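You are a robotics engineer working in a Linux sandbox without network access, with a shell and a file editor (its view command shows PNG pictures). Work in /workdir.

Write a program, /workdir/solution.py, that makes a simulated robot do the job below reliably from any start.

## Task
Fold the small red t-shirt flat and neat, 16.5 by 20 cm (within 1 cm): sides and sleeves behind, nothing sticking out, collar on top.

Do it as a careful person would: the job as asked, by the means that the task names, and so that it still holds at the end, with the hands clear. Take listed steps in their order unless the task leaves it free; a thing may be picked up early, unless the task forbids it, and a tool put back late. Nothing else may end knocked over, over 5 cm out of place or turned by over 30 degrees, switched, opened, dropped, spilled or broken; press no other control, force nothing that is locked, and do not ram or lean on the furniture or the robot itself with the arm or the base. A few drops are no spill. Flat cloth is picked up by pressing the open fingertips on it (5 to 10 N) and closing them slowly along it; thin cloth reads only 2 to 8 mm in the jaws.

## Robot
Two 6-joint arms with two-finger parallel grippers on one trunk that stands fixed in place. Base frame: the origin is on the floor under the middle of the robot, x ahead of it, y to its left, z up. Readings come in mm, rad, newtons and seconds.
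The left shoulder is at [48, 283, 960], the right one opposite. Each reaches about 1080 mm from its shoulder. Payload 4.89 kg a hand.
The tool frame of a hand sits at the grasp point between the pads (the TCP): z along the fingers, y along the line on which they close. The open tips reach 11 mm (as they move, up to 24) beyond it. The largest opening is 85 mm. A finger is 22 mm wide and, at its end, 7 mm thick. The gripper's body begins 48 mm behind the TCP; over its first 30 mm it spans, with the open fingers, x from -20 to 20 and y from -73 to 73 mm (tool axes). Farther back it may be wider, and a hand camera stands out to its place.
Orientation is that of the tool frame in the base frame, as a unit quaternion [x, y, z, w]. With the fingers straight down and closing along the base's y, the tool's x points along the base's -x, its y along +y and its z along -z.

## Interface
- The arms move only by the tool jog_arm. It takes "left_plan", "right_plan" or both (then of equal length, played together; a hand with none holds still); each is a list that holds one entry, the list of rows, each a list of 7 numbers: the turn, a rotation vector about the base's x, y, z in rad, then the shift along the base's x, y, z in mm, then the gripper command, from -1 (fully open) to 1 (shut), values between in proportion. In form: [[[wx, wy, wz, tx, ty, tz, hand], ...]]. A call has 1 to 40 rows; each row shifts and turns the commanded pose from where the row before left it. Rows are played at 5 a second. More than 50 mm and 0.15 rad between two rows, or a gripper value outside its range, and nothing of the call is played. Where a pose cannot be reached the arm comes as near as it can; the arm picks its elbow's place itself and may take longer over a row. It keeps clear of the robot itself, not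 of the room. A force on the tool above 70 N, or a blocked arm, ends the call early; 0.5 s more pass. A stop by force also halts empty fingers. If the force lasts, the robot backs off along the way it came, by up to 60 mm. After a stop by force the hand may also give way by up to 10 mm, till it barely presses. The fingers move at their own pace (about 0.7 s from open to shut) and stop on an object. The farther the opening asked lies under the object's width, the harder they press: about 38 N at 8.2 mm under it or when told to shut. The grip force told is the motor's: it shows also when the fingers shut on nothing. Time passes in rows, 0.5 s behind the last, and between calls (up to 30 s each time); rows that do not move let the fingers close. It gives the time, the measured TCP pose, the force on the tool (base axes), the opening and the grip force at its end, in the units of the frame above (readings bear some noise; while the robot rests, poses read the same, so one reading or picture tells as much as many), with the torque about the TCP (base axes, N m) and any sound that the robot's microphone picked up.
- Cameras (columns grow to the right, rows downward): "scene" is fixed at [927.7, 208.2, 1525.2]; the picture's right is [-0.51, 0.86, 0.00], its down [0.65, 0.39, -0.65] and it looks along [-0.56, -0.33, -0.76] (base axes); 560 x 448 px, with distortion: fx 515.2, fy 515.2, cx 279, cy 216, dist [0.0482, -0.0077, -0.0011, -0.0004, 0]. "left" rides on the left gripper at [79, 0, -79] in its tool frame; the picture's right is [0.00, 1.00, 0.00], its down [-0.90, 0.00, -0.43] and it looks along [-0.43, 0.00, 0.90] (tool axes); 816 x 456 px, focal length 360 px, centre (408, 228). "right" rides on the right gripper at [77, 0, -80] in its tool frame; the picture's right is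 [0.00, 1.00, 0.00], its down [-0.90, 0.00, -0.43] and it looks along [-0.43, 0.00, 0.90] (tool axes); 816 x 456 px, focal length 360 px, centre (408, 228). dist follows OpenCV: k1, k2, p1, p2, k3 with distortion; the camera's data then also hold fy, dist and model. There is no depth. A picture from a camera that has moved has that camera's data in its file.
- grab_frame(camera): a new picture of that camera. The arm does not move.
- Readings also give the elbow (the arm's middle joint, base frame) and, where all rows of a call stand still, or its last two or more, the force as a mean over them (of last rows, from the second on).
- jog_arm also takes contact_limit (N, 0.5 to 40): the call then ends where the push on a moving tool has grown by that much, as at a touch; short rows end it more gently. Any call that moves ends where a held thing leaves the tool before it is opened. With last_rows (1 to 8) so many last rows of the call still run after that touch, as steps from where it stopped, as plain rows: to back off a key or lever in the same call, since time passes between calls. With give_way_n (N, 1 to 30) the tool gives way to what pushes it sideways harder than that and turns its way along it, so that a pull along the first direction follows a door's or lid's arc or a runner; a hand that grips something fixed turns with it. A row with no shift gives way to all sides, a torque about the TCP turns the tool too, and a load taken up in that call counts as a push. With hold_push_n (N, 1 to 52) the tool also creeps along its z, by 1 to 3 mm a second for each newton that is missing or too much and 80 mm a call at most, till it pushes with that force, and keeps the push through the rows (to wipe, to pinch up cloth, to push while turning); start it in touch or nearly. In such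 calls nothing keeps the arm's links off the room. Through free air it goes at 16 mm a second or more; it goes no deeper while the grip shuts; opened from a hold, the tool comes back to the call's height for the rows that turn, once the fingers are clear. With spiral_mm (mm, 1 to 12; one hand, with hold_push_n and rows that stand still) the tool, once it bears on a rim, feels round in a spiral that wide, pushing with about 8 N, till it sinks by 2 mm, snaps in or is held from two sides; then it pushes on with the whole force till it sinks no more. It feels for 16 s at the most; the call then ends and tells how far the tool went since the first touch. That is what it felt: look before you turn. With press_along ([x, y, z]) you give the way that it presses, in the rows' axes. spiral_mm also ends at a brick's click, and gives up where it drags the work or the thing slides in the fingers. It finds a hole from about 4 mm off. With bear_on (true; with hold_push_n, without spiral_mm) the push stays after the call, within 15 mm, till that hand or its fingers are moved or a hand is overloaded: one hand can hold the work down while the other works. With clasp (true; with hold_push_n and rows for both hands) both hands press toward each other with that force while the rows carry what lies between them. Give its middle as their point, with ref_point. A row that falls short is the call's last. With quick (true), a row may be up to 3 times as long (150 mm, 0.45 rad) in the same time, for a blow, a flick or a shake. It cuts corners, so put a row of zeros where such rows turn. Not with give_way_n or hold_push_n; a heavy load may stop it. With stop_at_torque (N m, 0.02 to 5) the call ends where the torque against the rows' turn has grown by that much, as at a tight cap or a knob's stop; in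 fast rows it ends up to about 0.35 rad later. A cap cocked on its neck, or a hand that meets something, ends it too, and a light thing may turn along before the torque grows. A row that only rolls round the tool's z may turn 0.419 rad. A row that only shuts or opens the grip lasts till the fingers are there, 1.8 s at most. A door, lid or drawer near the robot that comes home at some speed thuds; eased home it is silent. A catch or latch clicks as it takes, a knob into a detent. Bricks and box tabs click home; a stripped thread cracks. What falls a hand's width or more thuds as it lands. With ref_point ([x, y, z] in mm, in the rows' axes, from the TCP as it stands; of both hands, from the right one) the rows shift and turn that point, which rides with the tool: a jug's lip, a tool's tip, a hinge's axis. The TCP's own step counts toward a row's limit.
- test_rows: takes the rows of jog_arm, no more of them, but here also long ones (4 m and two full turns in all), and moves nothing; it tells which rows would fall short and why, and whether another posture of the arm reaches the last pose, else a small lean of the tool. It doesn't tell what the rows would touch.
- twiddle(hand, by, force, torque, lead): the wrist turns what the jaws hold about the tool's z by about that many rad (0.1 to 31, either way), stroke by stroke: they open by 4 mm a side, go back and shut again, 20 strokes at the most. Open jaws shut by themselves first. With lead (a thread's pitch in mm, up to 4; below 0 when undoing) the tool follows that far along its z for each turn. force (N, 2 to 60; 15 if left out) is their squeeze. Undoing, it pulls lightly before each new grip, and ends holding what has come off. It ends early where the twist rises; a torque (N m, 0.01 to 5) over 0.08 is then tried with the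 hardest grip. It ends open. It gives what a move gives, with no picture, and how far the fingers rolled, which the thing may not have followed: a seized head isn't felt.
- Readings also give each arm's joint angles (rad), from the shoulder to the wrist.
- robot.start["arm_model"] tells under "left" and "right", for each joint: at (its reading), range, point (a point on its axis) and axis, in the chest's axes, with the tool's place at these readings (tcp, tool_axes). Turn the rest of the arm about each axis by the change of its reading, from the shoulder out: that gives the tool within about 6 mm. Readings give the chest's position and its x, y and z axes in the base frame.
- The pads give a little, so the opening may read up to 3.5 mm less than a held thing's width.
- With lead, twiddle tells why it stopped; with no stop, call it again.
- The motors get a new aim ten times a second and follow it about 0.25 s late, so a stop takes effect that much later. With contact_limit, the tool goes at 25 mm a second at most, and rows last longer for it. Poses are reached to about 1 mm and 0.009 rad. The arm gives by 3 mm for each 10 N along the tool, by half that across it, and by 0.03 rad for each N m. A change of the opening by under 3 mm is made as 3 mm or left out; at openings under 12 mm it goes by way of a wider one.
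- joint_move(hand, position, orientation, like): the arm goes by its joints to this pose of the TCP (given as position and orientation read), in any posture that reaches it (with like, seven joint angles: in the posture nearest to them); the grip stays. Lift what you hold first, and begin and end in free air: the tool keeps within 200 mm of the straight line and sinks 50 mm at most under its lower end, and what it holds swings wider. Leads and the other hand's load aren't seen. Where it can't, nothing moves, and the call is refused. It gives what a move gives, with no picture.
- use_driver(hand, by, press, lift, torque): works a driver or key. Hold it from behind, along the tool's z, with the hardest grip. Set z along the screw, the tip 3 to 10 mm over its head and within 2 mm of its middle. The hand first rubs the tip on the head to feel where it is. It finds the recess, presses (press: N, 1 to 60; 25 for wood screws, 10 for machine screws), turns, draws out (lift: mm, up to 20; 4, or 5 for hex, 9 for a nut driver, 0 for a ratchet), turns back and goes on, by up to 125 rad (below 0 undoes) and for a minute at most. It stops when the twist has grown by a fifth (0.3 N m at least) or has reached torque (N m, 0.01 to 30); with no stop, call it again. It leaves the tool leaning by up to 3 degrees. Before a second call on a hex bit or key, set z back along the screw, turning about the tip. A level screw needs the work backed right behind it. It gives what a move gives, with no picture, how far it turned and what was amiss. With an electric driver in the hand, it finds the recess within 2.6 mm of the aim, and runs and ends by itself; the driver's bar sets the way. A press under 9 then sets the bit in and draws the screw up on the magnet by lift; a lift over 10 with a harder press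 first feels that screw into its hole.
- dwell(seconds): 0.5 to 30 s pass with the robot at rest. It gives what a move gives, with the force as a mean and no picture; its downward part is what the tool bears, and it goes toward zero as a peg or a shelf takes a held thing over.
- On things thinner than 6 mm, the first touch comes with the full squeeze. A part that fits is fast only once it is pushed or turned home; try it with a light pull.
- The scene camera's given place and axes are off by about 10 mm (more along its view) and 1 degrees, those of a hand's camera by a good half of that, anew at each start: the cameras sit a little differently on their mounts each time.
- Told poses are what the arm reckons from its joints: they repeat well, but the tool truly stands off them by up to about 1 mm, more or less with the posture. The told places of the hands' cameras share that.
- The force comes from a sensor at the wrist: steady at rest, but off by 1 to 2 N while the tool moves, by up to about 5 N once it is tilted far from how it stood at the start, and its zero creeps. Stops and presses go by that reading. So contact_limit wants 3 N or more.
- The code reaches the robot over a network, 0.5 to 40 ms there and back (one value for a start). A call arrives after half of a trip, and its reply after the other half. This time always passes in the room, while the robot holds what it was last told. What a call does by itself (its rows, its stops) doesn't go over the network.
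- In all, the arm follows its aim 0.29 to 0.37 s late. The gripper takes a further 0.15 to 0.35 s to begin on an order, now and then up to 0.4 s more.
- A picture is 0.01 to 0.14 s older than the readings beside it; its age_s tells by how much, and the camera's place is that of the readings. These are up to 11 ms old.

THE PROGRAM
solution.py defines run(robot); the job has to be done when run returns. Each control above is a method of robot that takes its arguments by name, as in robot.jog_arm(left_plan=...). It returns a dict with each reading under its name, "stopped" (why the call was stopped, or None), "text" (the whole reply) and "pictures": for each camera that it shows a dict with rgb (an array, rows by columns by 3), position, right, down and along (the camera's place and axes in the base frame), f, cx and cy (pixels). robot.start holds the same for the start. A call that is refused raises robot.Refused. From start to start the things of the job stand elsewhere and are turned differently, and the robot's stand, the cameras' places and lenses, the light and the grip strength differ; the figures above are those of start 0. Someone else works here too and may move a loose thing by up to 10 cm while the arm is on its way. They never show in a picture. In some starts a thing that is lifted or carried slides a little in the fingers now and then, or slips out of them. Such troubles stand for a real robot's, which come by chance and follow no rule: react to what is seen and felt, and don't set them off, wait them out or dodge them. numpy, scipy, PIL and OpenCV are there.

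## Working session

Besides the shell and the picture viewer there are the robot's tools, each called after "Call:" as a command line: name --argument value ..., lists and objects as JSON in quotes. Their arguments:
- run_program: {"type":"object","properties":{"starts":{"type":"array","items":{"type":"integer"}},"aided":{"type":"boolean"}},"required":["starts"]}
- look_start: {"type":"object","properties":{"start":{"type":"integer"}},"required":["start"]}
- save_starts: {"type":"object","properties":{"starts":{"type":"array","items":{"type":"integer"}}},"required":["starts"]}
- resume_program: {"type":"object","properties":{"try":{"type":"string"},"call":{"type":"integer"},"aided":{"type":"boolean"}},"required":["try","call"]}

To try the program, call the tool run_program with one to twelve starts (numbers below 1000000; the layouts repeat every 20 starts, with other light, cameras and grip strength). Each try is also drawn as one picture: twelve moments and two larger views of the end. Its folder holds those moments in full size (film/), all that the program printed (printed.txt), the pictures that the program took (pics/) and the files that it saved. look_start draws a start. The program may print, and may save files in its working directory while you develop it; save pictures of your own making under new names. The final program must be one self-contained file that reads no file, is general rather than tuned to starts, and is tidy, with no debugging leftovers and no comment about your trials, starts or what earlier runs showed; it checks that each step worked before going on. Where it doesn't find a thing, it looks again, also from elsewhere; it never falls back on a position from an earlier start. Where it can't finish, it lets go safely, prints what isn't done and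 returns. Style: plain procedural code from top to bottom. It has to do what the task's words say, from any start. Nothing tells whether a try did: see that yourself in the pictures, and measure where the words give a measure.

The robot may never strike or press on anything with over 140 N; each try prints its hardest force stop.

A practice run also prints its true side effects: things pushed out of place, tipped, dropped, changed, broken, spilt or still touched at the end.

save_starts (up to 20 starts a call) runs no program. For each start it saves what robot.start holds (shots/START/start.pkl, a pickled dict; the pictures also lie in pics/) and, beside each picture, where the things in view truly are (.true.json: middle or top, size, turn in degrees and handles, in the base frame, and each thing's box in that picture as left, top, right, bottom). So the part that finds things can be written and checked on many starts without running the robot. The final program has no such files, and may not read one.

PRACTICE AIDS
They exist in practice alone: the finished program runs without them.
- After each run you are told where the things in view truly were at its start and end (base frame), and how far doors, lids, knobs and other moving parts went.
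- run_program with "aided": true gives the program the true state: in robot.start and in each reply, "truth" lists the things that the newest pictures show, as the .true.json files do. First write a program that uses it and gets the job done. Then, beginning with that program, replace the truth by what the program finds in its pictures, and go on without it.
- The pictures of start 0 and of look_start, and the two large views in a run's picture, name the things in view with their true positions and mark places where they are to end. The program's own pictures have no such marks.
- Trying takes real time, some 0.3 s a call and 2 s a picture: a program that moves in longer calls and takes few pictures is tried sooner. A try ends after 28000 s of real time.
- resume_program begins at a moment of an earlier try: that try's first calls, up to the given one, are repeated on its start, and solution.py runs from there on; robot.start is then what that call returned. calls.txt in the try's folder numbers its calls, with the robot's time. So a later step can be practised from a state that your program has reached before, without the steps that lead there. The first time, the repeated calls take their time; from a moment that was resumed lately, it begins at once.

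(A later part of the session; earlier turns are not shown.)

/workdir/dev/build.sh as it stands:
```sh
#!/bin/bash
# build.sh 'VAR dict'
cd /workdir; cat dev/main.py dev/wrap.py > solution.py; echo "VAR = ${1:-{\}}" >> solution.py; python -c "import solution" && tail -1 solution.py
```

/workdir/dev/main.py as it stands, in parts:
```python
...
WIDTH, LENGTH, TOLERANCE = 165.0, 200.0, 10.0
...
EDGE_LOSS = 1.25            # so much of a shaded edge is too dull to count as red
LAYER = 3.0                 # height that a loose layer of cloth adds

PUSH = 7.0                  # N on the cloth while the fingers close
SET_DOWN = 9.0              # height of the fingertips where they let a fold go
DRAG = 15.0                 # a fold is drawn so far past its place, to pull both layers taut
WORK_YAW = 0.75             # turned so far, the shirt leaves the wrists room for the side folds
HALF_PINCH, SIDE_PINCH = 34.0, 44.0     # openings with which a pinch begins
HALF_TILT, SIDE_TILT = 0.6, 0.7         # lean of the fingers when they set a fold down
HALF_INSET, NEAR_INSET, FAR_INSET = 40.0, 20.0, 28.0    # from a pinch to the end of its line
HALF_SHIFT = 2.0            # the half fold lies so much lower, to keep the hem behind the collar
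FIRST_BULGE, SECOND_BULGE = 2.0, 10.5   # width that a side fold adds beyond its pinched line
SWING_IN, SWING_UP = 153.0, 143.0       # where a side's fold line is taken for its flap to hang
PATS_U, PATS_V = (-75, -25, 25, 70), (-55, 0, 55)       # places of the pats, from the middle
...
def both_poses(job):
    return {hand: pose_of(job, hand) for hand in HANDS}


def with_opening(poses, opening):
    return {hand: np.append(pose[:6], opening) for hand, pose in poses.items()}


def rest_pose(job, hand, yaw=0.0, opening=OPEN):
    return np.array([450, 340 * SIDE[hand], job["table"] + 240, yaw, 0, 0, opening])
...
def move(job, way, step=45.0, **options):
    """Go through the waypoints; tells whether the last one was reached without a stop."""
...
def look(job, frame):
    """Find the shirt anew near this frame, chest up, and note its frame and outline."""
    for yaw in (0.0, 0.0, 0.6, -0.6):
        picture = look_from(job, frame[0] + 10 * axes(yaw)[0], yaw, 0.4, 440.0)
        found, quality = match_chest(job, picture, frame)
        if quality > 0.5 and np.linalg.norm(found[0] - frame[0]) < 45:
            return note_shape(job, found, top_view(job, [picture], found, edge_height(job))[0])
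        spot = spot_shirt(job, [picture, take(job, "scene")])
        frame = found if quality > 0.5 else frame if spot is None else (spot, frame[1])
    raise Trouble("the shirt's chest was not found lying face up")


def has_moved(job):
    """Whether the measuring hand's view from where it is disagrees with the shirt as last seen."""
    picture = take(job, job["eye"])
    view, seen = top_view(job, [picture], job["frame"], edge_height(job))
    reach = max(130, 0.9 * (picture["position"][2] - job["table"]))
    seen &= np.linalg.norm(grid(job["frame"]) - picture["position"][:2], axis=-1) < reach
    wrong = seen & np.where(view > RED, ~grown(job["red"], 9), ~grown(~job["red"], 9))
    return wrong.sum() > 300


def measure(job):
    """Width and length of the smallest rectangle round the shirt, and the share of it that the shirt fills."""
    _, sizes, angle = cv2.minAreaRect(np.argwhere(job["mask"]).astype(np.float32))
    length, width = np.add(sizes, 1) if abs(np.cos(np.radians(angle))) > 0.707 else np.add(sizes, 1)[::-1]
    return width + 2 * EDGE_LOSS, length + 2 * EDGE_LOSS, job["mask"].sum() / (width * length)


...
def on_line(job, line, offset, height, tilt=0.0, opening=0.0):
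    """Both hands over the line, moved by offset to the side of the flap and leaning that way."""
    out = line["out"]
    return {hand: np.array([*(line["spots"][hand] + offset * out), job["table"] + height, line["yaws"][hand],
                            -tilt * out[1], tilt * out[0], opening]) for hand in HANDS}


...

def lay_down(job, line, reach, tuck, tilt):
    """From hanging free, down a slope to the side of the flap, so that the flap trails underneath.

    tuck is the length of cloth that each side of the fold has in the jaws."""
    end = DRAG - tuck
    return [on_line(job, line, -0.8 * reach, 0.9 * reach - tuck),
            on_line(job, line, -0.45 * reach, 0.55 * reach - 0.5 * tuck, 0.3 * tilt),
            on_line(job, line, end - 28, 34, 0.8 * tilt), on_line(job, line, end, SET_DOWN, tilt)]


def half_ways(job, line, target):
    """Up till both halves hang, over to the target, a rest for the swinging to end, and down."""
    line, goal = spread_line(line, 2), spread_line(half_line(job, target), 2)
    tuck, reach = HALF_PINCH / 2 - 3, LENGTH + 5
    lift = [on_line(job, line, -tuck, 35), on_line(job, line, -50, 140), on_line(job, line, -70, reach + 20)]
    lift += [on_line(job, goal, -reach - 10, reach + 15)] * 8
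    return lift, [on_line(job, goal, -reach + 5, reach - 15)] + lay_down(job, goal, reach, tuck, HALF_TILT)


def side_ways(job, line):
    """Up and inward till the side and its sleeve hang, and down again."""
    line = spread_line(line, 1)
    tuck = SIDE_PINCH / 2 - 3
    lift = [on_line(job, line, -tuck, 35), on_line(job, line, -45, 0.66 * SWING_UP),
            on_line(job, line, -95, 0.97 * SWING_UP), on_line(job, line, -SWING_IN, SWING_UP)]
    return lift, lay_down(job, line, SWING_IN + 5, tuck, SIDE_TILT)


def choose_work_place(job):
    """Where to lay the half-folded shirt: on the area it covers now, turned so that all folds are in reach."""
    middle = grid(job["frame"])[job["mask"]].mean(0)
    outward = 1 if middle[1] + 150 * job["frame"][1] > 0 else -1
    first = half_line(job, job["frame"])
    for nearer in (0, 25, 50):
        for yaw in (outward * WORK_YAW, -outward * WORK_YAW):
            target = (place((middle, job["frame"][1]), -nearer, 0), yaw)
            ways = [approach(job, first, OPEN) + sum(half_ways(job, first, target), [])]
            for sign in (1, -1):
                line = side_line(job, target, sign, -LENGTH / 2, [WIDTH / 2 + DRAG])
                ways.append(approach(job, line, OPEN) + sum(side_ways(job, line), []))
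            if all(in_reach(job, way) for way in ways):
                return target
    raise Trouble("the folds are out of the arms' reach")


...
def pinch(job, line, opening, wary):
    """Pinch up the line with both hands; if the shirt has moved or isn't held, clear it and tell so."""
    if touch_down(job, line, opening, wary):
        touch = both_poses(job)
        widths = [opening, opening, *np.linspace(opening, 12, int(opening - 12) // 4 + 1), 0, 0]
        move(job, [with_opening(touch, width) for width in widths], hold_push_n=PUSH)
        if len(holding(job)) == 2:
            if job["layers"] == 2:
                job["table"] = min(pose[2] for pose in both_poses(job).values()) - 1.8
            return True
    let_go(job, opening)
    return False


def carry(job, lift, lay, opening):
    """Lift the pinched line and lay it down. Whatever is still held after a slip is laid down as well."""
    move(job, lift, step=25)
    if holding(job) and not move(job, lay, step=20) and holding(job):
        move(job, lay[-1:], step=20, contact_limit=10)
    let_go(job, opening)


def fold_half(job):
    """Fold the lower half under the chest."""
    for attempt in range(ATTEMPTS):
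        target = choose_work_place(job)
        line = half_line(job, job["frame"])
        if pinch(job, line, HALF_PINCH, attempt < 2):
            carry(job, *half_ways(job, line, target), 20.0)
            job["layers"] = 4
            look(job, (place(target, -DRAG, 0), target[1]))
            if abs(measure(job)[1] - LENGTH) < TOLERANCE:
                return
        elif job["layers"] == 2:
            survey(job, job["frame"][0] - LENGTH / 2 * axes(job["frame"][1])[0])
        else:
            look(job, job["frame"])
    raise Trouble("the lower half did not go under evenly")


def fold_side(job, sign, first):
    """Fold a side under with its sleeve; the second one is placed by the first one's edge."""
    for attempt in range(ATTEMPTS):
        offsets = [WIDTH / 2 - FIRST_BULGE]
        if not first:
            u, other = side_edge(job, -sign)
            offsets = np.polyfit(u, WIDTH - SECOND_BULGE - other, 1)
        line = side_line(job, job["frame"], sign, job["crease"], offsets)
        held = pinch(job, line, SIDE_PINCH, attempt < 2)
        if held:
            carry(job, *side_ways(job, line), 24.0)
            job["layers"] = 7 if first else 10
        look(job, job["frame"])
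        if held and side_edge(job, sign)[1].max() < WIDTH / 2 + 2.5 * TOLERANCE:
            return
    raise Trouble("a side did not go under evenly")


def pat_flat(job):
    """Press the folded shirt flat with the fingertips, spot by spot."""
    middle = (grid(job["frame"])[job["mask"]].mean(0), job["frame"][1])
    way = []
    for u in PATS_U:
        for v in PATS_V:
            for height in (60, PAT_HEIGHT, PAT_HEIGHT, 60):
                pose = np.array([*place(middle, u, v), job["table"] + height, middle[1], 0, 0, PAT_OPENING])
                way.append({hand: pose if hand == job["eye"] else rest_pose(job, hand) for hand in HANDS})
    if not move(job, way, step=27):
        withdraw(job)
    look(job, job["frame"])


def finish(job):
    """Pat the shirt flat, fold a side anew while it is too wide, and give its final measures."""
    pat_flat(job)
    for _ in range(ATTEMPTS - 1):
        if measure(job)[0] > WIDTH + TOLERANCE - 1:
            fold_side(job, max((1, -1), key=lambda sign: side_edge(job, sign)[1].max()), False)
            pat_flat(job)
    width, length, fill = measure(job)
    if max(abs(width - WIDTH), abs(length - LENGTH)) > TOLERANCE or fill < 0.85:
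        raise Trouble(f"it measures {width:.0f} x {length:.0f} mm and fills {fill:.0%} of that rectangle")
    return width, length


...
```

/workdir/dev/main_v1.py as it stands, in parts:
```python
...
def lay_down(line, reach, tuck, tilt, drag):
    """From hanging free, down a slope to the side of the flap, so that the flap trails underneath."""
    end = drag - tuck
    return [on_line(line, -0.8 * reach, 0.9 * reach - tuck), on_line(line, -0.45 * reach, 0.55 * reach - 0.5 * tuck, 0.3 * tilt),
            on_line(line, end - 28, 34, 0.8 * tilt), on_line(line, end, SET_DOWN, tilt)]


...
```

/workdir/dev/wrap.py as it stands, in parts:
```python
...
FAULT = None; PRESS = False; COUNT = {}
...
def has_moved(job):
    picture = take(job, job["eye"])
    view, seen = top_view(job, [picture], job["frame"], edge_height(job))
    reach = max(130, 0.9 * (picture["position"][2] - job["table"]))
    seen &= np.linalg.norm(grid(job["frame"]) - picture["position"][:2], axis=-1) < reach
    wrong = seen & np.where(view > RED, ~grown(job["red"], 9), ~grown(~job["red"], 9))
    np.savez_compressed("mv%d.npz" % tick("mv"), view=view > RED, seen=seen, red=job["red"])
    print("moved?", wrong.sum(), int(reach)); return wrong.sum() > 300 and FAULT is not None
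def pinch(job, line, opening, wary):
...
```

```bash
cd /workdir && cp dev/main.py dev/main_v3.py && python - <<'EOF'
s=open('dev/main.py').read()
def rep(a,b):
    global s
    assert s.count(a)==1,(s.count(a),a); s=s.replace(a,b)
rep('''DRAG = 15.0                 # a fold is drawn so far past its place, to pull both layers taut
''','''DRAG = 15.0                 # a fold is drawn so far past its place, to pull both layers taut
SECOND_DRAG = 8.0           # less for the second side, or the first one rolls open
''')
rep("HALF_SHIFT = 2.0 ","HALF_SHIFT = 1.0 ")
rep('''FIRST_BULGE, SECOND_BULGE = 2.0, 10.5   # width that a side fold adds beyond its pinched line
''','''FIRST_BULGE, SECOND_BULGE = 2.0, 6.5    # width that a side fold adds beyond its pinched line
FLARE = 0.03                # slope by which a folded side spreads toward the shoulder
''')
rep('''def with_opening(poses, opening):
    return {hand: np.append(pose[:6], opening) for hand, pose in poses.items()}


''','')
rep('''def lay_down(job, line, reach, tuck, tilt):''','''def lay_down(job, line, reach, tuck, tilt, drag):''')
rep('''    end = DRAG - tuck
    return [on_line(job, line, -0.8 * reach, 0.9 * reach - tuck),
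            on_line(job, line, -0.45 * reach, 0.55 * reach - 0.5 * tuck, 0.3 * tilt),
''','''    end = drag - tuck
    return [on_line(job, line, 0.4 * drag - 0.835 * reach, 0.9 * reach - tuck),
            on_line(job, line, drag - 0.535 * reach, 0.55 * reach - 0.5 * tuck, 0.3 * tilt),
''')
rep("lay_down(job, goal, reach, tuck, HALF_TILT)","lay_down(job, goal, reach, tuck, HALF_TILT, DRAG)")
rep("def side_ways(job, line):","def side_ways(job, line, drag):")
rep("lay_down(job, line, SWING_IN + 5, tuck, SIDE_TILT)","lay_down(job, line, SWING_IN + 5, tuck, SIDE_TILT, drag)")
rep("sum(side_ways(job, line), [])","sum(side_ways(job, line, DRAG), [])")
rep("carry(job, *side_ways(job, line), 24.0)","carry(job, *side_ways(job, line, DRAG if first else SECOND_DRAG), 24.0)")
rep('''    """Pinch up the line with both hands; if the shirt has moved or isn't held, clear it and tell so."""
''','''    """Pinch up the line with both hands; if the shirt has moved or isn't held, clear it and tell so.

    The hands follow the closing jaws, so that the fingers on the chest's side stand still."""
''')
rep('''        touch = both_poses(job)
        widths = [opening, opening, *np.linspace(opening, 12, int(opening - 12) // 4 + 1), 0, 0]
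        move(job, [with_opening(touch, width) for width in widths], hold_push_n=PUSH)
''','''        way = []
        for width in (opening, opening, *np.linspace(opening, 12, int(opening - 12) // 4 + 1), 0, 0):
            shift = line["out"] * (opening - max(width, 6)) / 2
            way.append({hand: np.array([*(pose[:2] - shift), *pose[2:6], width])
                        for hand, pose in both_poses(job).items()})
        move(job, way, hold_push_n=PUSH)
''')
rep("offsets = [WIDTH / 2 - FIRST_BULGE]","offsets = [-FLARE, WIDTH / 2 - FIRST_BULGE]")
rep("WIDTH - SECOND_BULGE - other, 1)","WIDTH - SECOND_BULGE - other - FLARE * u, 1)")
rep("return wrong.sum() > 300","return wrong.sum() > 0.018 * reach ** 2")
rep("if abs(measure(job)[1] - LENGTH) < TOLERANCE:","if abs(measure(job)[1] - LENGTH) < TOLERANCE - 1:")
rep("if measure(job)[0] > WIDTH + TOLERANCE - 1:","if measure(job)[0] > WIDTH + TOLERANCE - 2:")
rep("if quality > 0.5 and np","if quality > MATCH and np")
rep("frame = found if quality > 0.5 else","frame = found if quality > MATCH else")
rep('''LAYER = 3.0 ''','''MATCH = 0.35                # likeness from which on a patch is the chest's print
LAYER = 3.0 ''')
open('dev/main.py','w').write(s)
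w=open('dev/wrap.py').read()
w=w.replace("return wrong.sum() > 300 and FAULT is not None","return wrong.sum() > 0.018 * reach ** 2")
open('dev/wrap.py','w').write(w)
EOF
dev/build.sh '{164:dict(FAULT=("off",3,(10,10))),165:dict(FAULT=("off",3,(12,12))),166:dict(FAULT=("off",3,(16,16))),167:dict(FAULT=("off",3,(12,4))),168:dict(FAULT=("move",2,[40,-50]))}'
```

```text
VAR = {164:dict(FAULT=("off",3,(10,10))),165:dict(FAULT=("off",3,(12,12))),166:dict(FAULT=("off",3,(16,16))),167:dict(FAULT=("off",3,(12,4))),168:dict(FAULT=("move",2,[40,-50]))}
```

Call:
run_program --starts '[164,165,166,167,168,169,170,171,172,173,174,175]' --aided true

```text
start 164: the program ran to its end; ended at 249 s after 92 calls; force stops 0; side effects: none; picture: runs/018_start164/film.png
truly, at the start (base frame, mm): small red t-shirt middle [488.0, 40.0, 742.0], its own corners (two of the hem, then the upper outer ends) [[262.0, 157.0, 742.0], [308.0, -140.0, 742.0], [622.0, -173.0, 743.0], [553.0, 282.0, 743.0]], the middle of its top edge [666.0, 67.0, 742.0], 100% lying open; yellow gumdrop middle [950.0, -185.0, 750.0], turned 0.0 degrees; red gumdrop middle [1005.0, -185.0, 750.0], turned 0.0 degrees; gingerbread side middle [1010.0, -108.0, 775.0], turned 0.0 degrees; gingerbread side middle [1010.0, -63.0, 775.0], turned 0.0 degrees
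truly, at the end (base frame, mm): small red t-shirt middle [450.0, 35.0, 750.0], its own corners (two of the hem, then the upper outer ends) [[508.0, 110.0, 742.0], [504.0, 80.0, 742.0], [422.0, 69.0, 749.0], [472.0, 19.0, 741.0]], the middle of its top edge [518.0, 104.0, 751.0], 28% lying open

start 165: the program ran to its end; ended at 188 s after 75 calls; force stops 0; side effects: none; picture: runs/018_start165/film.png
truly, at the start (base frame, mm): small red t-shirt middle [496.0, 41.0, 742.0], its own corners (two of the hem, then the upper outer ends) [[277.0, 171.0, 742.0], [307.0, -129.0, 742.0], [619.0, -178.0, 743.0], [573.0, 280.0, 743.0]], the middle of its top edge [675.0, 59.0, 742.0], 100% lying open
truly, at the end (base frame, mm): small red t-shirt middle [465.0, 32.0, 750.0], its own corners (two of the hem, then the upper outer ends) [[521.0, 106.0, 742.0], [541.0, 83.0, 742.0], [449.0, 68.0, 749.0], [477.0, 24.0, 741.0]], the middle of its top edge [531.0, 100.0, 752.0], 29% lying open

start 166: the program ran to its end; ended at 249 s after 92 calls; force stops 0; side effects: none; picture: runs/018_start166/film.png
truly, at the start (base frame, mm): small red t-shirt middle [487.0, 9.0, 742.0], its own corners (two of the hem, then the upper outer ends) [[294.0, 175.0, 742.0], [271.0, -125.0, 742.0], [570.0, -228.0, 743.0], [605.0, 231.0, 743.0]], the middle of its top edge [666.0, -4.0, 742.0], 100% lying open; yellow gumdrop middle [950.0, -185.0, 750.0], turned 0.0 degrees
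truly, at the end (base frame, mm): small red t-shirt middle [458.0, 25.0, 751.0], its own corners (two of the hem, then the upper outer ends) [[549.0, -21.0, 742.0], [500.0, -40.0, 742.0], [479.0, 48.0, 741.0], [444.0, -15.0, 750.0]], the middle of its top edge [527.0, -44.0, 746.0], 28% lying open

start 167: the program ran to its end; ended at 192 s after 75 calls; force stops 0; side effects: none; picture: runs/018_start167/film.png
truly, at the start (base frame, mm): small red t-shirt middle [547.0, 98.0, 742.0], its own corners (two of the hem, then the upper outer ends) [[299.0, 151.0, 742.0], [422.0, -124.0, 742.0], [734.0, -71.0, 743.0], [545.0, 349.0, 743.0]], the middle of its top edge [712.0, 172.0, 742.0], 100% lying open
truly, at the end (base frame, mm): small red t-shirt middle [518.0, 87.0, 750.0], its own corners (two of the hem, then the upper outer ends) [[573.0, 163.0, 741.0], [601.0, 127.0, 742.0], [504.0, 131.0, 749.0], [534.0, 66.0, 741.0]], the middle of its top edge [587.0, 154.0, 750.0], 29% lying open

start 168: the program ran to its end; ended at 153 s after 67 calls; force stops 0; side effects: none; picture: runs/018_start168/film.png
truly, at the start (base frame, mm): small red t-shirt middle [500.0, -15.0, 742.0], its own corners (two of the hem, then the upper outer ends) [[305.0, 149.0, 742.0], [286.0, -151.0, 742.0], [586.0, -251.0, 743.0], [615.0, 209.0, 743.0]], the middle of its top edge [680.0, -26.0, 742.0], 100% lying open; yellow gumdrop middle [950.0, -185.0, 750.0], turned 0.0 degrees
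truly, at the end (base frame, mm): small red t-shirt middle [469.0, -10.0, 750.0], its own corners (two of the hem, then the upper outer ends) [[547.0, -65.0, 742.0], [499.0, -89.0, 741.0], [485.0, 9.0, 741.0], [451.0, -46.0, 749.0]], the middle of its top edge [542.0, -76.0, 752.0], 28% lying open

start 169: the program ran to its end; ended at 138 s after 58 calls; force stops 0; side effects: none; picture: runs/018_start169/film.png
truly, at the start (base frame, mm): small red t-shirt middle [480.0, -66.0, 742.0], its own corners (two of the hem, then the upper outer ends) [[262.0, 65.0, 742.0], [290.0, -234.0, 742.0], [602.0, -285.0, 743.0], [559.0, 173.0, 743.0]], the middle of its top edge [659.0, -49.0, 742.0], 100% lying open; yellow gumdrop middle [950.0, -235.0, 750.0], turned 0.0 degrees
truly, at the end (base frame, mm): small red t-shirt middle [445.0, -59.0, 751.0], its own corners (two of the hem, then the upper outer ends) [[522.0, -119.0, 742.0], [493.0, -136.0, 741.0], [480.0, -38.0, 741.0], [453.0, -67.0, 750.0]], the middle of its top edge [520.0, -125.0, 751.0], 27% lying open

start 170: the program ran to its end; ended at 192 s after 75 calls; force stops 0; side effects: none; picture: runs/018_start170/film.png
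truly, at the start (base frame, mm): small red t-shirt middle [552.0, 120.0, 742.0], its own corners (two of the hem, then the upper outer ends) [[346.0, 269.0, 742.0], [348.0, -32.0, 742.0], [655.0, -110.0, 743.0], [651.0, 351.0, 743.0]], the middle of its top edge [732.0, 121.0, 742.0], 100% lying open
truly, at the end (base frame, mm): small red t-shirt middle [516.0, 107.0, 751.0], its own corners (two of the hem, then the upper outer ends) [[571.0, 183.0, 742.0], [576.0, 157.0, 743.0], [503.0, 150.0, 749.0], [535.0, 87.0, 741.0]], the middle of its top edge [591.0, 170.0, 748.0], 27% lying open

start 171: the program ran to its end; ended at 135 s after 58 calls; force stops 0; side effects: none; picture: runs/018_start171/film.png
truly, at the start (base frame, mm): small red t-shirt middle [466.0, -1.0, 742.0], its own corners (two of the hem, then the upper outer ends) [[239.0, 113.0, 742.0], [289.0, -184.0, 742.0], [604.0, -212.0, 743.0], [527.0, 242.0, 743.0]], the middle of its top edge [643.0, 29.0, 742.0], 100% lying open
truly, at the end (base frame, mm): small red t-shirt middle [434.0, -7.0, 751.0], its own corners (two of the hem, then the upper outer ends) [[488.0, 69.0, 744.0], [499.0, 37.0, 741.0], [428.0, 1.0, 748.0], [454.0, -20.0, 741.0]], the middle of its top edge [504.0, 61.0, 751.0], 28% lying open

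start 172: the program ran to its end; ended at 138 s after 58 calls; force stops 0; side effects: none; picture: runs/018_start172/film.png
truly, at the start (base frame, mm): small red t-shirt middle [559.0, -101.0, 742.0], its own corners (two of the hem, then the upper outer ends) [[376.0, 76.0, 742.0], [336.0, -223.0, 742.0], [628.0, -342.0, 743.0], [689.0, 114.0, 743.0]], the middle of its top edge [737.0, -124.0, 742.0], 100% lying open; yellow gumdrop middle [1000.0, -285.0, 750.0], turned 0.0 degrees
truly, at the end (base frame, mm): small red t-shirt middle [526.0, -91.0, 751.0], its own corners (two of the hem, then the upper outer ends) [[598.0, -152.0, 742.0], [587.0, -161.0, 742.0], [564.0, -68.0, 741.0], [513.0, -101.0, 751.0]], the middle of its top edge [594.0, -161.0, 750.0], 27% lying open

start 173: the program ran to its end; ended at 189 s after 75 calls; force stops 0; side effects: none; picture: runs/018_start173/film.png
truly, at the start (base frame, mm): small red t-shirt middle [465.0, -23.0, 742.0], its own corners (two of the hem, then the upper outer ends) [[246.0, 106.0, 742.0], [276.0, -193.0, 743.0], [588.0, -242.0, 743.0], [542.0, 216.0, 743.0]], the middle of its top edge [644.0, -5.0, 742.0], 100% lying open; yellow gumdrop middle [950.0, -235.0, 750.0], turned 0.0 degrees; red gumdrop middle [1005.0, -235.0, 750.0], turned 0.0 degrees
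truly, at the end (base frame, mm): small red t-shirt middle [431.0, -15.0, 751.0], its own corners (two of the hem, then the upper outer ends) [[504.0, -78.0, 742.0], [494.0, -85.0, 742.0], [453.0, 8.0, 741.0], [410.0, -64.0, 749.0]], the middle of its top edge [500.0, -83.0, 752.0], 27% lying open

start 174: the program ran to its end; ended at 196 s after 75 calls; force stops 0; side effects: none; picture: runs/018_start174/film.png
truly, at the start (base frame, mm): small red t-shirt middle [550.0, 126.0, 742.0], its own corners (two of the hem, then the upper outer ends) [[319.0, 233.0, 742.0], [379.0, -62.0, 742.0], [694.0, -80.0, 743.0], [603.0, 371.0, 743.0]], the middle of its top edge [726.0, 161.0, 742.0], 100% lying open
truly, at the end (base frame, mm): small red t-shirt middle [521.0, 116.0, 751.0], its own corners (two of the hem, then the upper outer ends) [[580.0, 194.0, 743.0], [588.0, 178.0, 742.0], [502.0, 163.0, 749.0], [541.0, 96.0, 741.0]], the middle of its top edge [590.0, 183.0, 754.0], 28% lying open

start 175: the program ran to its end; ended at 137 s after 58 calls; force stops 0; side effects: none; picture: runs/018_start175/film.png
truly, at the start (base frame, mm): small red t-shirt middle [465.0, -25.0, 742.0], its own corners (two of the hem, then the upper outer ends) [[276.0, 146.0, 742.0], [246.0, -154.0, 742.0], [542.0, -264.0, 743.0], [588.0, 194.0, 743.0]], the middle of its top edge [644.0, -43.0, 742.0], 100% lying open
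truly, at the end (base frame, mm): small red t-shirt middle [433.0, -17.0, 751.0], its own corners (two of the hem, then the upper outer ends) [[509.0, -75.0, 742.0], [487.0, -93.0, 741.0], [470.0, 5.0, 741.0], [426.0, -36.0, 748.0]], the middle of its top edge [505.0, -79.0, 749.0], 27% lying open
```

```bash
cd /workdir && cat > dev/sum.sh <<'EOF'
#!/bin/bash
cd /workdir; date; SV=0 python dev/fin.py "runs/$1_*" | cut -c1-110; for d in runs/$1_*; do echo "== $d"; grep -E "^(look|stroke|Not|Trace|pinch)" $d/log.txt | sed -E 's/look \[[^]]*\] [-0-9.]+//; s/pinch True [0-9.]+//; s/\.0//g; s/\.5//g' | cut -c1-170 | awk '/^ \[/{printf "%s", $0; next}{print}'; grep -E "^moved" $d/log.txt | cut -d' ' -f2| tr '\n' ' '; echo; done
EOF
chmod +x dev/sum.sh; dev/sum.sh 018
```

```text
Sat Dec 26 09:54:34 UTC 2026
164 {'FAULT': ('off', 3, (10, 10))} own 168x204 f0.92 hull 169x204 f0.92 med 166 T 767.0 [[80, 8, 2], [55, -9,
165 {'FAULT': ('off', 3, (12, 12))} own 173x202 f0.92 hull 171x201 f0.94 med 168 T 767.0 [[81, 11, 2], [79, -1
166 {'FAULT': ('off', 3, (16, 16))} own 167x202 f0.92 hull 170x202 f0.92 med 164 T 768.0 [[84, 34, 2], [63, -1
167 {'FAULT': ('off', 3, (12, 4))} own 168x199 f0.93 hull 171x198 f0.93 med 166 T 766.0 [[81, 15, 1], [77, -31
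168 {'FAULT': ('move', 2, [40, -50])} own 169x201 f0.93 hull 171x203 f0.92 med 167 T 765.0 [[80, 12, 2], [61, 
169 {} own 165x203 f0.92 hull 167x204 f0.91 med 163 T 770.0 [[84, 5, 2], [75, -27, 1], [-2, 36, 1], [-2, -4, 1
170 {} own 164x202 f0.92 hull 167x202 f0.91 med 162 T 769.0 [[81, 23, 2], [66, 1, 3], [9, 46, 9], [-11, -22, 1
171 {} own 170x202 f0.92 hull 171x200 f0.93 med 168 T 771.0 [[79, 13, 4], [64, -17, 1], [-11, 10, 8], [-9, -23
172 {} own 164x200 f0.93 hull 166x199 f0.93 med 162 T 768.0 [[84, 9, 2], [83, -5, 2], [1, 44, 1], [-12, -16, 1
173 {} own 166x202 f0.92 hull 168x200 f0.92 med 159 T 767.0 [[88, 4, 2], [86, -8, 2], [-9, 28, 1], [12, -53, 9
174 {} own 166x202 f0.93 hull 168x199 f0.94 med 164 T 767.0 [[84, 15, 3], [78, -1, 2], [7, 49, 9], [-13, -25, 
175 {} own 162x200 f0.92 hull 162x201 f0.92 med 158 T 769.0 [[85, 7, 2], [81, -21, 1], [3, 40, 1], [-2, -20, 8
== runs/018_start164
 [4, 3.2] [[-101, 110], [-101, -109]] 372 x 204 f0.80 crease -95 edges [149 187 139] [145 137 141]
 [6.1, 7.7] [[52, 79], [-76, 83]] 269 x 202 f0.82 crease -95 edges [78 80 83] [145 152 143]
 [6.4, 6.7] [[53, -84], [-76, -93]] 182 x 204 f0.89 crease -97 edges [80 81 83] [94 89 87]
 186 x 200 f0.92 crease -97 edges [81 82 84] [97 94 94]
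 [6.4, 7.7] [[53, -72], [-78, -80]] 177 x 201 f0.90 crease -98 edges [82 82 83] [90 83 81]
 178 x 201 f0.91 crease -98 edges [82 82 83] [91 86 83]
 [6.1, 7.2] [[53, -73], [-78, -79]] 164 x 202 f0.93 crease -99 edges [80 80 80] [80 79 78]
 168 x 204 f0.92 crease -99 edges [81 81 81] [83 82 80]
0 0 108 0 21 0 0 13 0 13 
== runs/018_start165
 [4.4, 3.7] [[-101, 110], [-101, -110]] 382 x 205 f0.79 crease -96 edges [149 189 145] [139 144 142]
 [6.3, 7] [[53, 79], [-76, 83]] 273 x 203 f0.81 crease -95 edges [79 79 81] [146 157 143]
 [5.9, 6.7] [[53, -88], [-75, -94]] 180 x 204 f0.93 crease -97 edges [80 81 82] [95 92 90]
 184 x 202 f0.93 crease -98 edges [80 81 83] [95 94 92]
 [6.7, 7] [[54, -73], [-78, -81]] 170 x 203 f0.92 crease -97 edges [80 79 79] [86 83 81]
 173 x 202 f0.92 crease -98 edges [80 80 82] [88 85 83]
0 0 0 0 0 0 0 0 
== runs/018_start166
 [3.7, 4.1] [[-101, 110], [-101, -109]] 374 x 202 f0.79 crease -95 edges [145 131 141] [149 187 140]
 [7, 6.7] [[-75, -83], [52, -79]] 261 x 201 f0.84 crease -96 edges [146 151 141] [78 77 76]
 [6.7, 6.7] [[-76, 98], [52, 96]] 180 x 200 f0.94 crease -97 edges [96 96 96] [79 79 79]
 184 x 198 f0.94 crease -98 edges [98 98 99] [80 80 80]
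 [8.1, 8.9] [[-78, 80], [53, 76]] 175 x 201 f0.90 crease -97 edges [86 87 93] [77 78 77]
 177 x 201 f0.91 crease -98 edges [87 90 95] [79 78 78]
 [5, 6.7] [[-78, 82], [52, 79]] 163 x 207 f0.90 crease -98 edges [77 81 83] [77 75 76]
 167 x 202 f0.92 crease -98 edges [81 84 86] [78 76 77]
0 0 0 0 330 4 7 147 2 4 
== runs/018_start167
 [4.3, 4.3] [[-101, 108], [-101, -108]] 382 x 202 f0.81 crease -94 edges [149 193 144] [150 155 138]
 [7.6, 7.3] [[53, 79], [-75, 83]] 268 x 202 f0.83 crease -94 edges [78 77 77] [145 165 138]
 [6, 6.8] [[52, -91], [-74, -86]] 178 x 200 f0.92 crease -95 edges [78 77 77] [89 95 97]
 182 x 200 f0.92 crease -96 edges [79 80 80] [91 96 99]
 [7.6, 7.6] [[53, -76], [-76, -81]] 165 x 199 f0.93 crease -96 edges [80 80 79] [79 81 80]
 168 x 199 f0.93 crease -96 edges [80 79 80] [82 83 84]
0 0 0 0 0 0 0 27 
== runs/018_start168
 [4, 3.6] [[-101, 110], [-101, -110]] 381 x 204 f0.79 crease -97 edges [150 142 137] [147 192 137]
 [7.6, 7.6] [[-78, -83], [53, -79]] 268 x 202 f0.84 crease -96 edges [146 159 140] [80 78 77]
pinch False 740.3 [84.8, 85.1] [[-77, 79], [53, 80]]
 262 x 203 f0.82 crease -96 edges [146 141 140] [80 78 77]
 [7.6, 6.9] [[-76, 80], [53, 80]] 166 x 202 f0.93 crease -99 edges [80 80 80] [82 81 79]
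 169 x 201 f0.93 crease -99 edges [80 81 82] [83 82 82]
26 5 27 0 10117 0 0 
== runs/018_start169
 [3, 4.2] [[-101, 110], [-101, -110]] 378 x 205 f0.76 crease -96 edges [131 130 145] [150 193 142]
 [6.8, 6] [[-76, -83], [52, -79]] 266 x 206 f0.80 crease -97 edges [144 143 144] [82 85 81]
 [6, 6.1] [[-77, 76], [52, 75]] 161 x 203 f0.92 crease -97 edges [74 73 70] [81 84 86]
 165 x 203 f0.92 crease -98 edges [76 74 73] [81 85 86]
0 0 0 0 36 0 
== runs/018_start170
 [4.1, 3.6] [[-101, 109], [-101, -109]] 390 x 204 f0.76 crease -96 edges [149 193 136] [149 154 142]
 [7.6, 7.6] [[54, 79], [-77, 83]] 269 x 202 f0.81 crease -97 edges [79 79 78] [145 161 139]
 [7.6, 7.6] [[53, -78], [-77, -81]] 170 x 200 f0.92 crease -99 edges [79 82 82] [82 83 83]
 173 x 202 f0.91 crease -100 edges [81 83 82] [82 85 85]
 [6.9, 6.9] [[53, -74], [-81, -79]] 161 x 203 f0.91 crease -98 edges [81 84 84] [70 73 72]
 164 x 202 f0.92 crease -97 edges [81 84 84] [73 76 77]
0 0 0 0 0 57 0 23 
== runs/018_start171
 [4, 4] [[-101, 110], [-101, -110]] 378 x 205 f0.79 crease -96 edges [149 189 139] [149 145 141]
 [6.8, 7.2] [[52, 79], [-76, 83]] 267 x 204 f0.83 crease -97 edges [78 79 78] [145 165 141]
 [6, 6] [[52, -78], [-78, -82]] 166 x 201 f0.92 crease -98 edges [79 79 76] [82 81 79]
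 170 x 202 f0.92 crease -96 edges [82 81 79] [83 82 83]
0 0 0 0 146 0 
== runs/018_start172
 [4.2, 4.6] [[-101, 110], [-101, -109]] 377 x 201 f0.80 crease -94 edges [149 138 139] [149 191 140]
 [8, 7.6] [[-75, -83], [54, -79]] 268 x 203 f0.83 crease -94 edges [146 156 144] [81 81 78]
 [6.8, 7.6] [[-74, 78], [53, 78]] 160 x 201 f0.93 crease -96 edges [79 78 78] [75 77 77]
 164 x 200 f0.93 crease -96 edges [80 81 82] [77 79 77]
0 0 83 0 0 0 
== runs/018_start173
 [3, 4.3] [[-101, 110], [-101, -110]] 389 x 205 f0.78 crease -95 edges [141 149 146] [150 188 139]
 [7.4, 7] [[-75, -83], [53, -79]] 272 x 203 f0.81 crease -97 edges [144 164 146] [83 80 72]
 [7.4, 6.6] [[-78, 76], [52, 83]] 170 x 204 f0.92 crease -99 edges [79 82 84] [80 81 82]
 177 x 202 f0.91 crease -98 edges [82 85 89] [81 82 83]
 [7, 7] [[-78, 79], [52, 73]] 160 x 202 f0.92 crease -97 edges [72 75 78] [77 78 79]
 166 x 202 f0.92 crease -98 edges [75 76 80] [81 80 82]
0 0 70 0 0 1 0 4 
== runs/018_start174
 [4.4, 4.4] [[-101, 110], [-101, -110]] 388 x 203 f0.80 crease -95 edges [149 192 143] [146 156 141]
 [6.8, 6.8] [[53, 79], [-75, 83]] 273 x 203 f0.82 crease -96 edges [82 80 78] [145 167 142]
 [7.2, 7.2] [[53, -78], [-76, -79]] 170 x 202 f0.92 crease -98 edges [79 80 80] [83 86 80]
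 174 x 201 f0.92 crease -98 edges [80 80 82] [87 89 82]
 [6.4, 7.2] [[53, -75], [-79, -81]] 162 x 202 f0.93 crease -99 edges [81 80 80] [76 78 74]
 166 x 202 f0.93 crease -98 edges [82 81 82] [78 80 76]
0 0 0 0 0 0 0 0 
== runs/018_start175
 [4, 4] [[-101, 108], [-101, -110]] 384 x 203 f0.79 crease -94 edges [145 148 139] [149 191 143]
 [7, 7] [[-74, -83], [53, -79]] 270 x 202 f0.83 crease -95 edges [146 163 138] [82 81 78]
 [7, 7] [[-75, 77], [52, 78]] 158 x 201 f0.93 crease -95 edges [74 75 77] [77 77 75]
 162 x 200 f0.92 crease -95 edges [77 77 79] [79 78 74]
0 0 30 0 0 0 
```

View /workdir/pics/t.png

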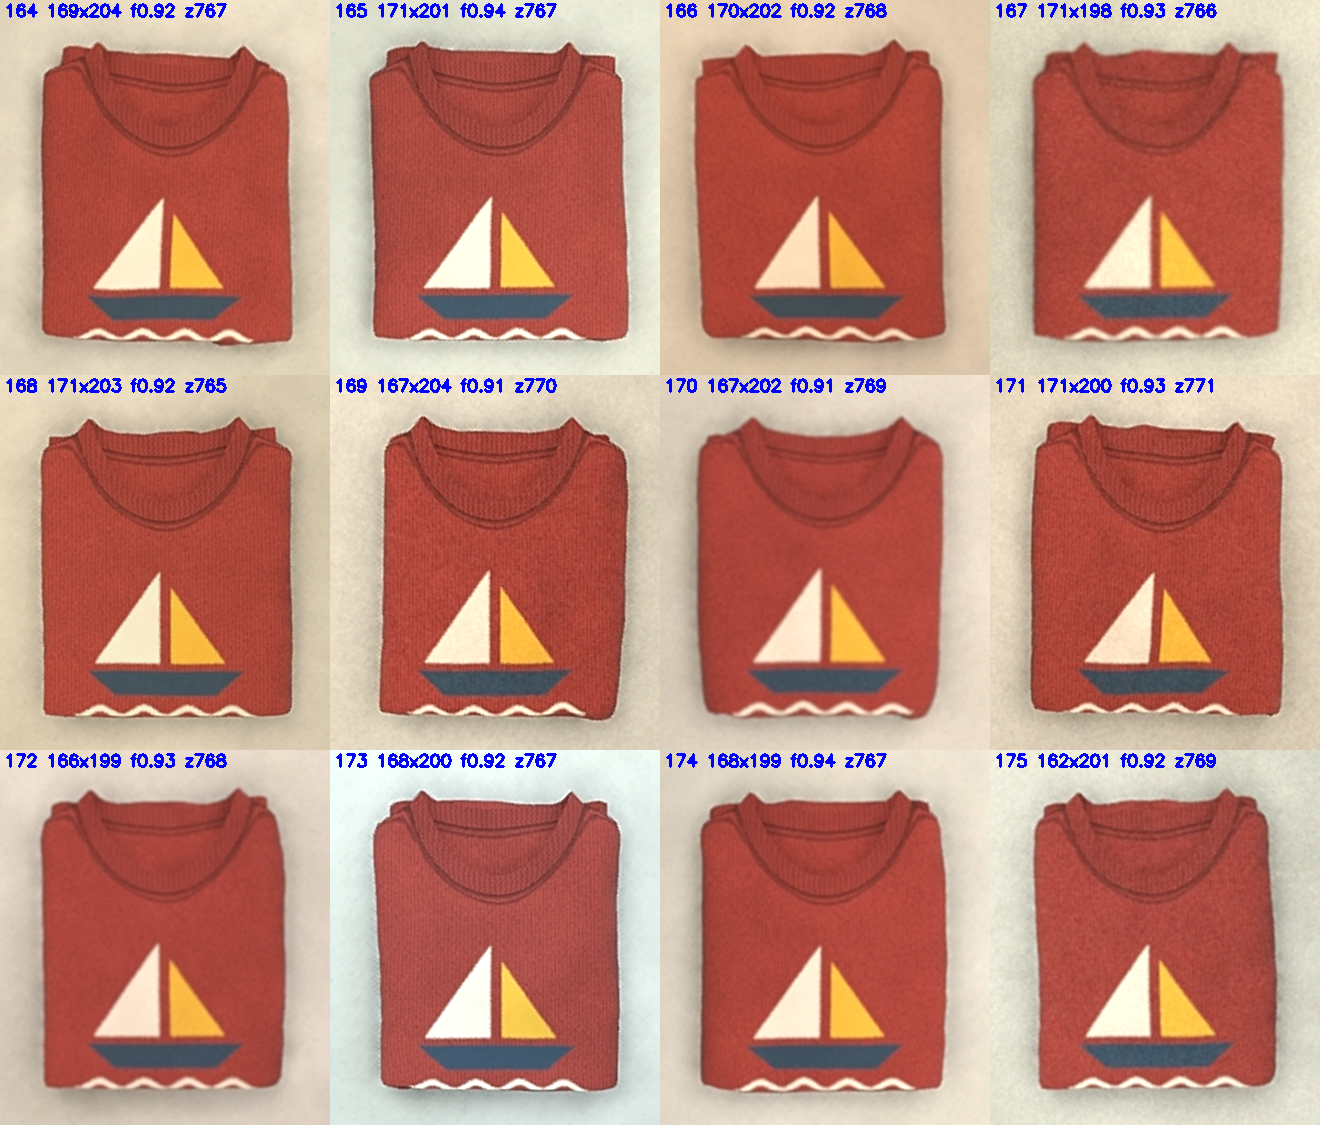

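```bash
cd /workdir && sed -i 's/^HALF_SHIFT = 1.0 /HALF_SHIFT = 3.0 /; s/^FIRST_BULGE, SECOND_BULGE = 2.0, 6.5 /FIRST_BULGE, SECOND_BULGE = 2.0, 7.5 /; s/WIDTH + TOLERANCE - 2:/WIDTH + TOLERANCE - 3:/' dev/main.py && SV=1 OUT=pics/t2.png python dev/fin.py "runs/018_start16[89],runs/018_start17[0-5]" >/dev/null; sed -n 1,52p dev/main.py; sed -n '/^# -* fold lines/,$p' dev/main.py
```

```text
"""Fold a t-shirt that lies face up on the table to 165 x 200 mm, collar on top.

Each of the three folds is made the same way: both hands pinch up the fold line, lift it till
the part beyond it hangs free, and lay it down again so that this part ends underneath.
The lower half goes under first, then each side with its sleeve.

A hand's pose is [x, y, z, yaw, lean about x, lean about y, opening]; x, y, z is the point
between the fingertips. A frame on the shirt is (origin, yaw): u runs to the collar, v across.
Lengths are in mm, angles in rad.
"""
import cv2
import numpy as np
from scipy.optimize import least_squares
from scipy.spatial.transform import Rotation

WIDTH, LENGTH, TOLERANCE = 165.0, 200.0, 10.0
ATTEMPTS = 4

HANDS = ("left", "right")
SIDE = {"left": 1, "right": -1}
FINGERS_DOWN = Rotation.from_quat([0, 1, 0, 0])
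TIP = 24.0                  # how far the shut fingertips reach beyond the TCP
OPEN = 85.0
USUAL_TABLE = 750.0         # only aims the first look; the height is then measured

MAP = 320                   # half size of the top views, one pixel a millimetre
RED = 0.27                  # redness from which on a pixel is cloth
EDGE_LOSS = 1.25            # so much of a shaded edge is too dull to count as red
MATCH = 0.35                # likeness from which on a patch is the chest's print
LAYER = 3.0                 # height that a loose layer of cloth adds

PUSH = 7.0                  # N on the cloth while the fingers close
SET_DOWN = 9.0              # height of the fingertips where they let a fold go
DRAG = 15.0                 # a fold is drawn so far past its place, to pull both layers taut
SECOND_DRAG = 8.0           # less for the second side, or the first one rolls open
WORK_YAW = 0.75             # turned so far, the shirt leaves the wrists room for the side folds
HALF_PINCH, SIDE_PINCH = 34.0, 44.0     # openings with which a pinch begins
HALF_TILT, SIDE_TILT = 0.6, 0.7         # lean of the fingers when they set a fold down
HALF_INSET, NEAR_INSET, FAR_INSET = 40.0, 20.0, 28.0    # from a pinch to the end of its line
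HALF_SHIFT = 3.0            # the half fold lies so much lower, to keep the hem behind the collar
FIRST_BULGE, SECOND_BULGE = 2.0, 7.5    # width that a side fold adds beyond its pinched line
FLARE = 0.03                # slope by which a folded side spreads toward the shoulder
SWING_IN, SWING_UP = 153.0, 143.0       # where a side's fold line is taken for its flap to hang
PATS_U, PATS_V = (-75, -25, 25, 70), (-55, 0, 55)       # places of the pats, from the middle
PAT_HEIGHT, PAT_OPENING = 8.0, 30.0


class Trouble(Exception):
    """A step that could not be done."""


# ---------------------------------------------------------------- moving
# ---------------------------------------------------------------- fold lines and the hands' ways

def half_line(job, frame):
    """The line across the body, with the hand cameras on the outside; out points to the flap."""
    u = -LENGTH / 2 - HALF_SHIFT
    spots = {hand: place(frame, u, SIDE[hand] * (edge(job["flat"], SIDE[hand])[MAP + int(u) - 20] - HALF_INSET))
             for hand in HANDS}
    return {"spots": spots, "out": -axes(frame[1])[0],
            "yaws": {hand: frame[1] - SIDE[hand] * np.pi / 2 for hand in HANDS}}


def side_line(job, frame, sign, crease, offsets):
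    """A line from the half fold to the shoulder; offsets is a polynomial in u for its distance from the middle."""
    near, far = ("right", "left") if frame[1] > 0 else ("left", "right")
    shoulder = edge(job["flat"].T, 1)[MAP + sign * int(WIDTH / 2)]
    spots = {hand: place(frame, u, sign * np.polyval(offsets, u))
             for hand, u in ((near, crease + NEAR_INSET), (far, shoulder - FAR_INSET))}
    return {"spots": spots, "out": sign * axes(frame[1])[1],
            "yaws": {near: frame[1], far: frame[1] - SIDE[far] * np.pi}}


def spread_line(line, extra):
    """The same line with each hand so much farther from the other."""
    apart = line["spots"]["left"] - line["spots"]["right"]
    apart /= np.linalg.norm(apart)
    return {**line, "spots": {hand: line["spots"][hand] + SIDE[hand] * extra * apart for hand in HANDS}}


def on_line(job, line, offset, height, tilt=0.0, opening=0.0):
    """Both hands over the line, moved by offset to the side of the flap and leaning that way."""
    out = line["out"]
    return {hand: np.array([*(line["spots"][hand] + offset * out), job["table"] + height, line["yaws"][hand],
                            -tilt * out[1], tilt * out[0], opening]) for hand in HANDS}


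def approach(job, line, opening):
    low = 20 + LAYER * job["layers"]
    return [{hand: rest_pose(job, hand, line["yaws"][hand] / 2, opening) for hand in HANDS},
            on_line(job, spread_line(line, 40), 0, 130, 0, opening),
            on_line(job, line, 0, low + 25, 0, opening), on_line(job, line, 0, low, 0, opening)]


def lay_down(job, line, reach, tuck, tilt, drag):
    """From hanging free, down a slope to the side of the flap, so that the flap trails underneath.

    tuck is the length of cloth that each side of the fold has in the jaws."""
    end = drag - tuck
    return [on_line(job, line, 0.4 * drag - 0.835 * reach, 0.9 * reach - tuck),
            on_line(job, line, drag - 0.535 * reach, 0.55 * reach - 0.5 * tuck, 0.3 * tilt),
            on_line(job, line, end - 28, 34, 0.8 * tilt), on_line(job, line, end, SET_DOWN, tilt)]


def half_ways(job, line, target):
    """Up till both halves hang, over to the target, a rest for the swinging to end, and down."""
    line, goal = spread_line(line, 2), spread_line(half_line(job, target), 2)
    tuck, reach = HALF_PINCH / 2 - 3, LENGTH + 5
    lift = [on_line(job, line, -tuck, 35), on_line(job, line, -50, 140), on_line(job, line, -70, reach + 20)]
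    lift += [on_line(job, goal, -reach - 10, reach + 15)] * 8
    return lift, [on_line(job, goal, -reach + 5, reach - 15)] + lay_down(job, goal, reach, tuck, HALF_TILT, DRAG)


def side_ways(job, line, drag):
    """Up and inward till the side and its sleeve hang, and down again."""
    line = spread_line(line, 1)
    tuck = SIDE_PINCH / 2 - 3
    lift = [on_line(job, line, -tuck, 35), on_line(job, line, -45, 0.66 * SWING_UP),
            on_line(job, line, -95, 0.97 * SWING_UP), on_line(job, line, -SWING_IN, SWING_UP)]
    return lift, lay_down(job, line, SWING_IN + 5, tuck, SIDE_TILT, drag)


def choose_work_place(job):
    """Where to lay the half-folded shirt: on the area it covers now, turned so that all folds are in reach."""
    middle = grid(job["frame"])[job["mask"]].mean(0)
    outward = 1 if middle[1] + 150 * job["frame"][1] > 0 else -1
    first = half_line(job, job["frame"])
    for nearer in (0, 25, 50):
        for yaw in (outward * WORK_YAW, -outward * WORK_YAW):
            target = (place((middle, job["frame"][1]), -nearer, 0), yaw)
            ways = [approach(job, first, OPEN) + sum(half_ways(job, first, target), [])]
            for sign in (1, -1):
                line = side_line(job, target, sign, -LENGTH / 2, [WIDTH / 2 + DRAG])
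                ways.append(approach(job, line, OPEN) + sum(side_ways(job, line, DRAG), []))
            if all(in_reach(job, way) for way in ways):
                return target
    raise Trouble("the folds are out of the arms' reach")


# ---------------------------------------------------------------- folding

def holding(job):
    return [hand for hand in HANDS if 1.5 < job["now"][hand + "_opening"] < 20]


def let_go(job, opening):
    """Open the jaws without lowering the under finger, draw them back along the fingers and clear the shirt."""
    opened, back = {}, {}
    for hand, pose in both_poses(job).items():
        closing, fingers = attitude(pose).apply([[0, 1, 0], [0, 0, 1]])
        travel = max(opening - job["now"][hand + "_opening"], 0) / 2
        rise = closing * closing[2] * travel / max(abs(closing[2]), 0.4)
        opened[hand] = np.array([*(pose[:3] + rise), *pose[3:6], opening])
        back[hand] = np.array([*(opened[hand][:3] - 40 * fingers), *pose[3:6], opening])
    move(job, [opened] * 4 + [back], step=15)
    withdraw(job)


def touch_down(job, line, opening, wary):
    """Set the open fingertips on the line; when wary, only while the shirt stays where it was seen."""
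    way = approach(job, line, opening)
    if not move(job, way[:2]):
        raise Trouble("the hands could not get over the fold line")
    if wary and has_moved(job) or not move(job, way[2:]):
        return False
    move(job, [on_line(job, line, 0, -24, 0, opening)], step=5, contact_limit=4)
    return bool(job["now"]["stopped"]) and not (wary and has_moved(job))


def pinch(job, line, opening, wary):
    """Pinch up the line with both hands; if the shirt has moved or isn't held, clear it and tell so.

    The hands follow the closing jaws, so that the fingers on the chest's side stand still."""
    if touch_down(job, line, opening, wary):
        way = []
        for width in (opening, opening, *np.linspace(opening, 12, int(opening - 12) // 4 + 1), 0, 0):
            shift = line["out"] * (opening - max(width, 6)) / 2
            way.append({hand: np.array([*(pose[:2] - shift), *pose[2:6], width])
                        for hand, pose in both_poses(job).items()})
        move(job, way, hold_push_n=PUSH)
        if len(holding(job)) == 2:
            if job["layers"] == 2:
                job["table"] = min(pose[2] for pose in both_poses(job).values()) - 1.8
            return True
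    let_go(job, opening)
    return False


def carry(job, lift, lay, opening):
    """Lift the pinched line and lay it down. Whatever is still held after a slip is laid down as well."""
    move(job, lift, step=25)
    if holding(job) and not move(job, lay, step=20) and holding(job):
        move(job, lay[-1:], step=20, contact_limit=10)
    let_go(job, opening)


def fold_half(job):
    """Fold the lower half under the chest."""
    for attempt in range(ATTEMPTS):
        target = choose_work_place(job)
        line = half_line(job, job["frame"])
        if pinch(job, line, HALF_PINCH, attempt < 2):
            carry(job, *half_ways(job, line, target), 20.0)
            job["layers"] = 4
            look(job, (place(target, -DRAG, 0), target[1]))
            if abs(measure(job)[1] - LENGTH) < TOLERANCE - 1:
                return
        elif job["layers"] == 2:
            survey(job, job["frame"][0] - LENGTH / 2 * axes(job["frame"][1])[0])
        else:
            look(job, job["frame"])
    raise Trouble("the lower half did not go under evenly")


def fold_side(job, sign, first):
    """Fold a side under with its sleeve; the second one is placed by the first one's edge."""
    for attempt in range(ATTEMPTS):
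        offsets = [-FLARE, WIDTH / 2 - FIRST_BULGE]
        if not first:
            u, other = side_edge(job, -sign)
            offsets = np.polyfit(u, WIDTH - SECOND_BULGE - other - FLARE * u, 1)
        line = side_line(job, job["frame"], sign, job["crease"], offsets)
        held = pinch(job, line, SIDE_PINCH, attempt < 2)
        if held:
            carry(job, *side_ways(job, line, DRAG if first else SECOND_DRAG), 24.0)
            job["layers"] = 7 if first else 10
        look(job, job["frame"])
        if held and side_edge(job, sign)[1].max() < WIDTH / 2 + 2.5 * TOLERANCE:
            return
    raise Trouble("a side did not go under evenly")


def pat_flat(job):
    """Press the folded shirt flat with the fingertips, spot by spot."""
    middle = (grid(job["frame"])[job["mask"]].mean(0), job["frame"][1])
    way = []
    for u in PATS_U:
        for v in PATS_V:
            for height in (60, PAT_HEIGHT, PAT_HEIGHT, 60):
                pose = np.array([*place(middle, u, v), job["table"] + height, middle[1], 0, 0, PAT_OPENING])
                way.append({hand: pose if hand == job["eye"] else rest_pose(job, hand) for hand in HANDS})
    if not move(job, way, step=27):
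        withdraw(job)
    look(job, job["frame"])


def finish(job):
    """Pat the shirt flat, fold a side anew while it is too wide, and give its final measures."""
    pat_flat(job)
    for _ in range(ATTEMPTS - 1):
        if measure(job)[0] > WIDTH + TOLERANCE - 3:
            fold_side(job, max((1, -1), key=lambda sign: side_edge(job, sign)[1].max()), False)
            pat_flat(job)
    width, length, fill = measure(job)
    if max(abs(width - WIDTH), abs(length - LENGTH)) > TOLERANCE or fill < 0.85:
        raise Trouble(f"it measures {width:.0f} x {length:.0f} mm and fills {fill:.0%} of that rectangle")
    return width, length


def give_up(job):
    """Set down whatever is held and clear the table."""
    if holding(job):
        move(job, [{hand: np.array([*pose[:2], job["table"] + 30, *pose[3:]])
                    for hand, pose in both_poses(job).items()}], step=15, contact_limit=10)
    let_go(job, SIDE_PINCH)


def run(robot):
    job = {"robot": robot, "now": robot.start, "table": USUAL_TABLE,
           "aim": {hand: np.array([0, 0, 0, 0, 0, 0, OPEN]) for hand in HANDS}}
    todo = ["the half fold", "the first side", "the second side", "the size"]
    try:
        survey(job, find_shirt(job))
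        fold_half(job)
        todo.pop(0)
        sign = 1 if job["frame"][1] > 0 else -1
        fold_side(job, sign, True)
        todo.pop(0)
        fold_side(job, -sign, False)
        todo.pop(0)
        print("The shirt is folded to %.0f x %.0f mm, collar on top." % finish(job))
    except (Trouble, robot.Refused) as trouble:
        print(f"Not done: {', '.join(todo)} ({trouble}).")
        try:
            give_up(job)
        except robot.Refused as refusal:
            print(f"The hands could not be cleared ({refusal}).")
```

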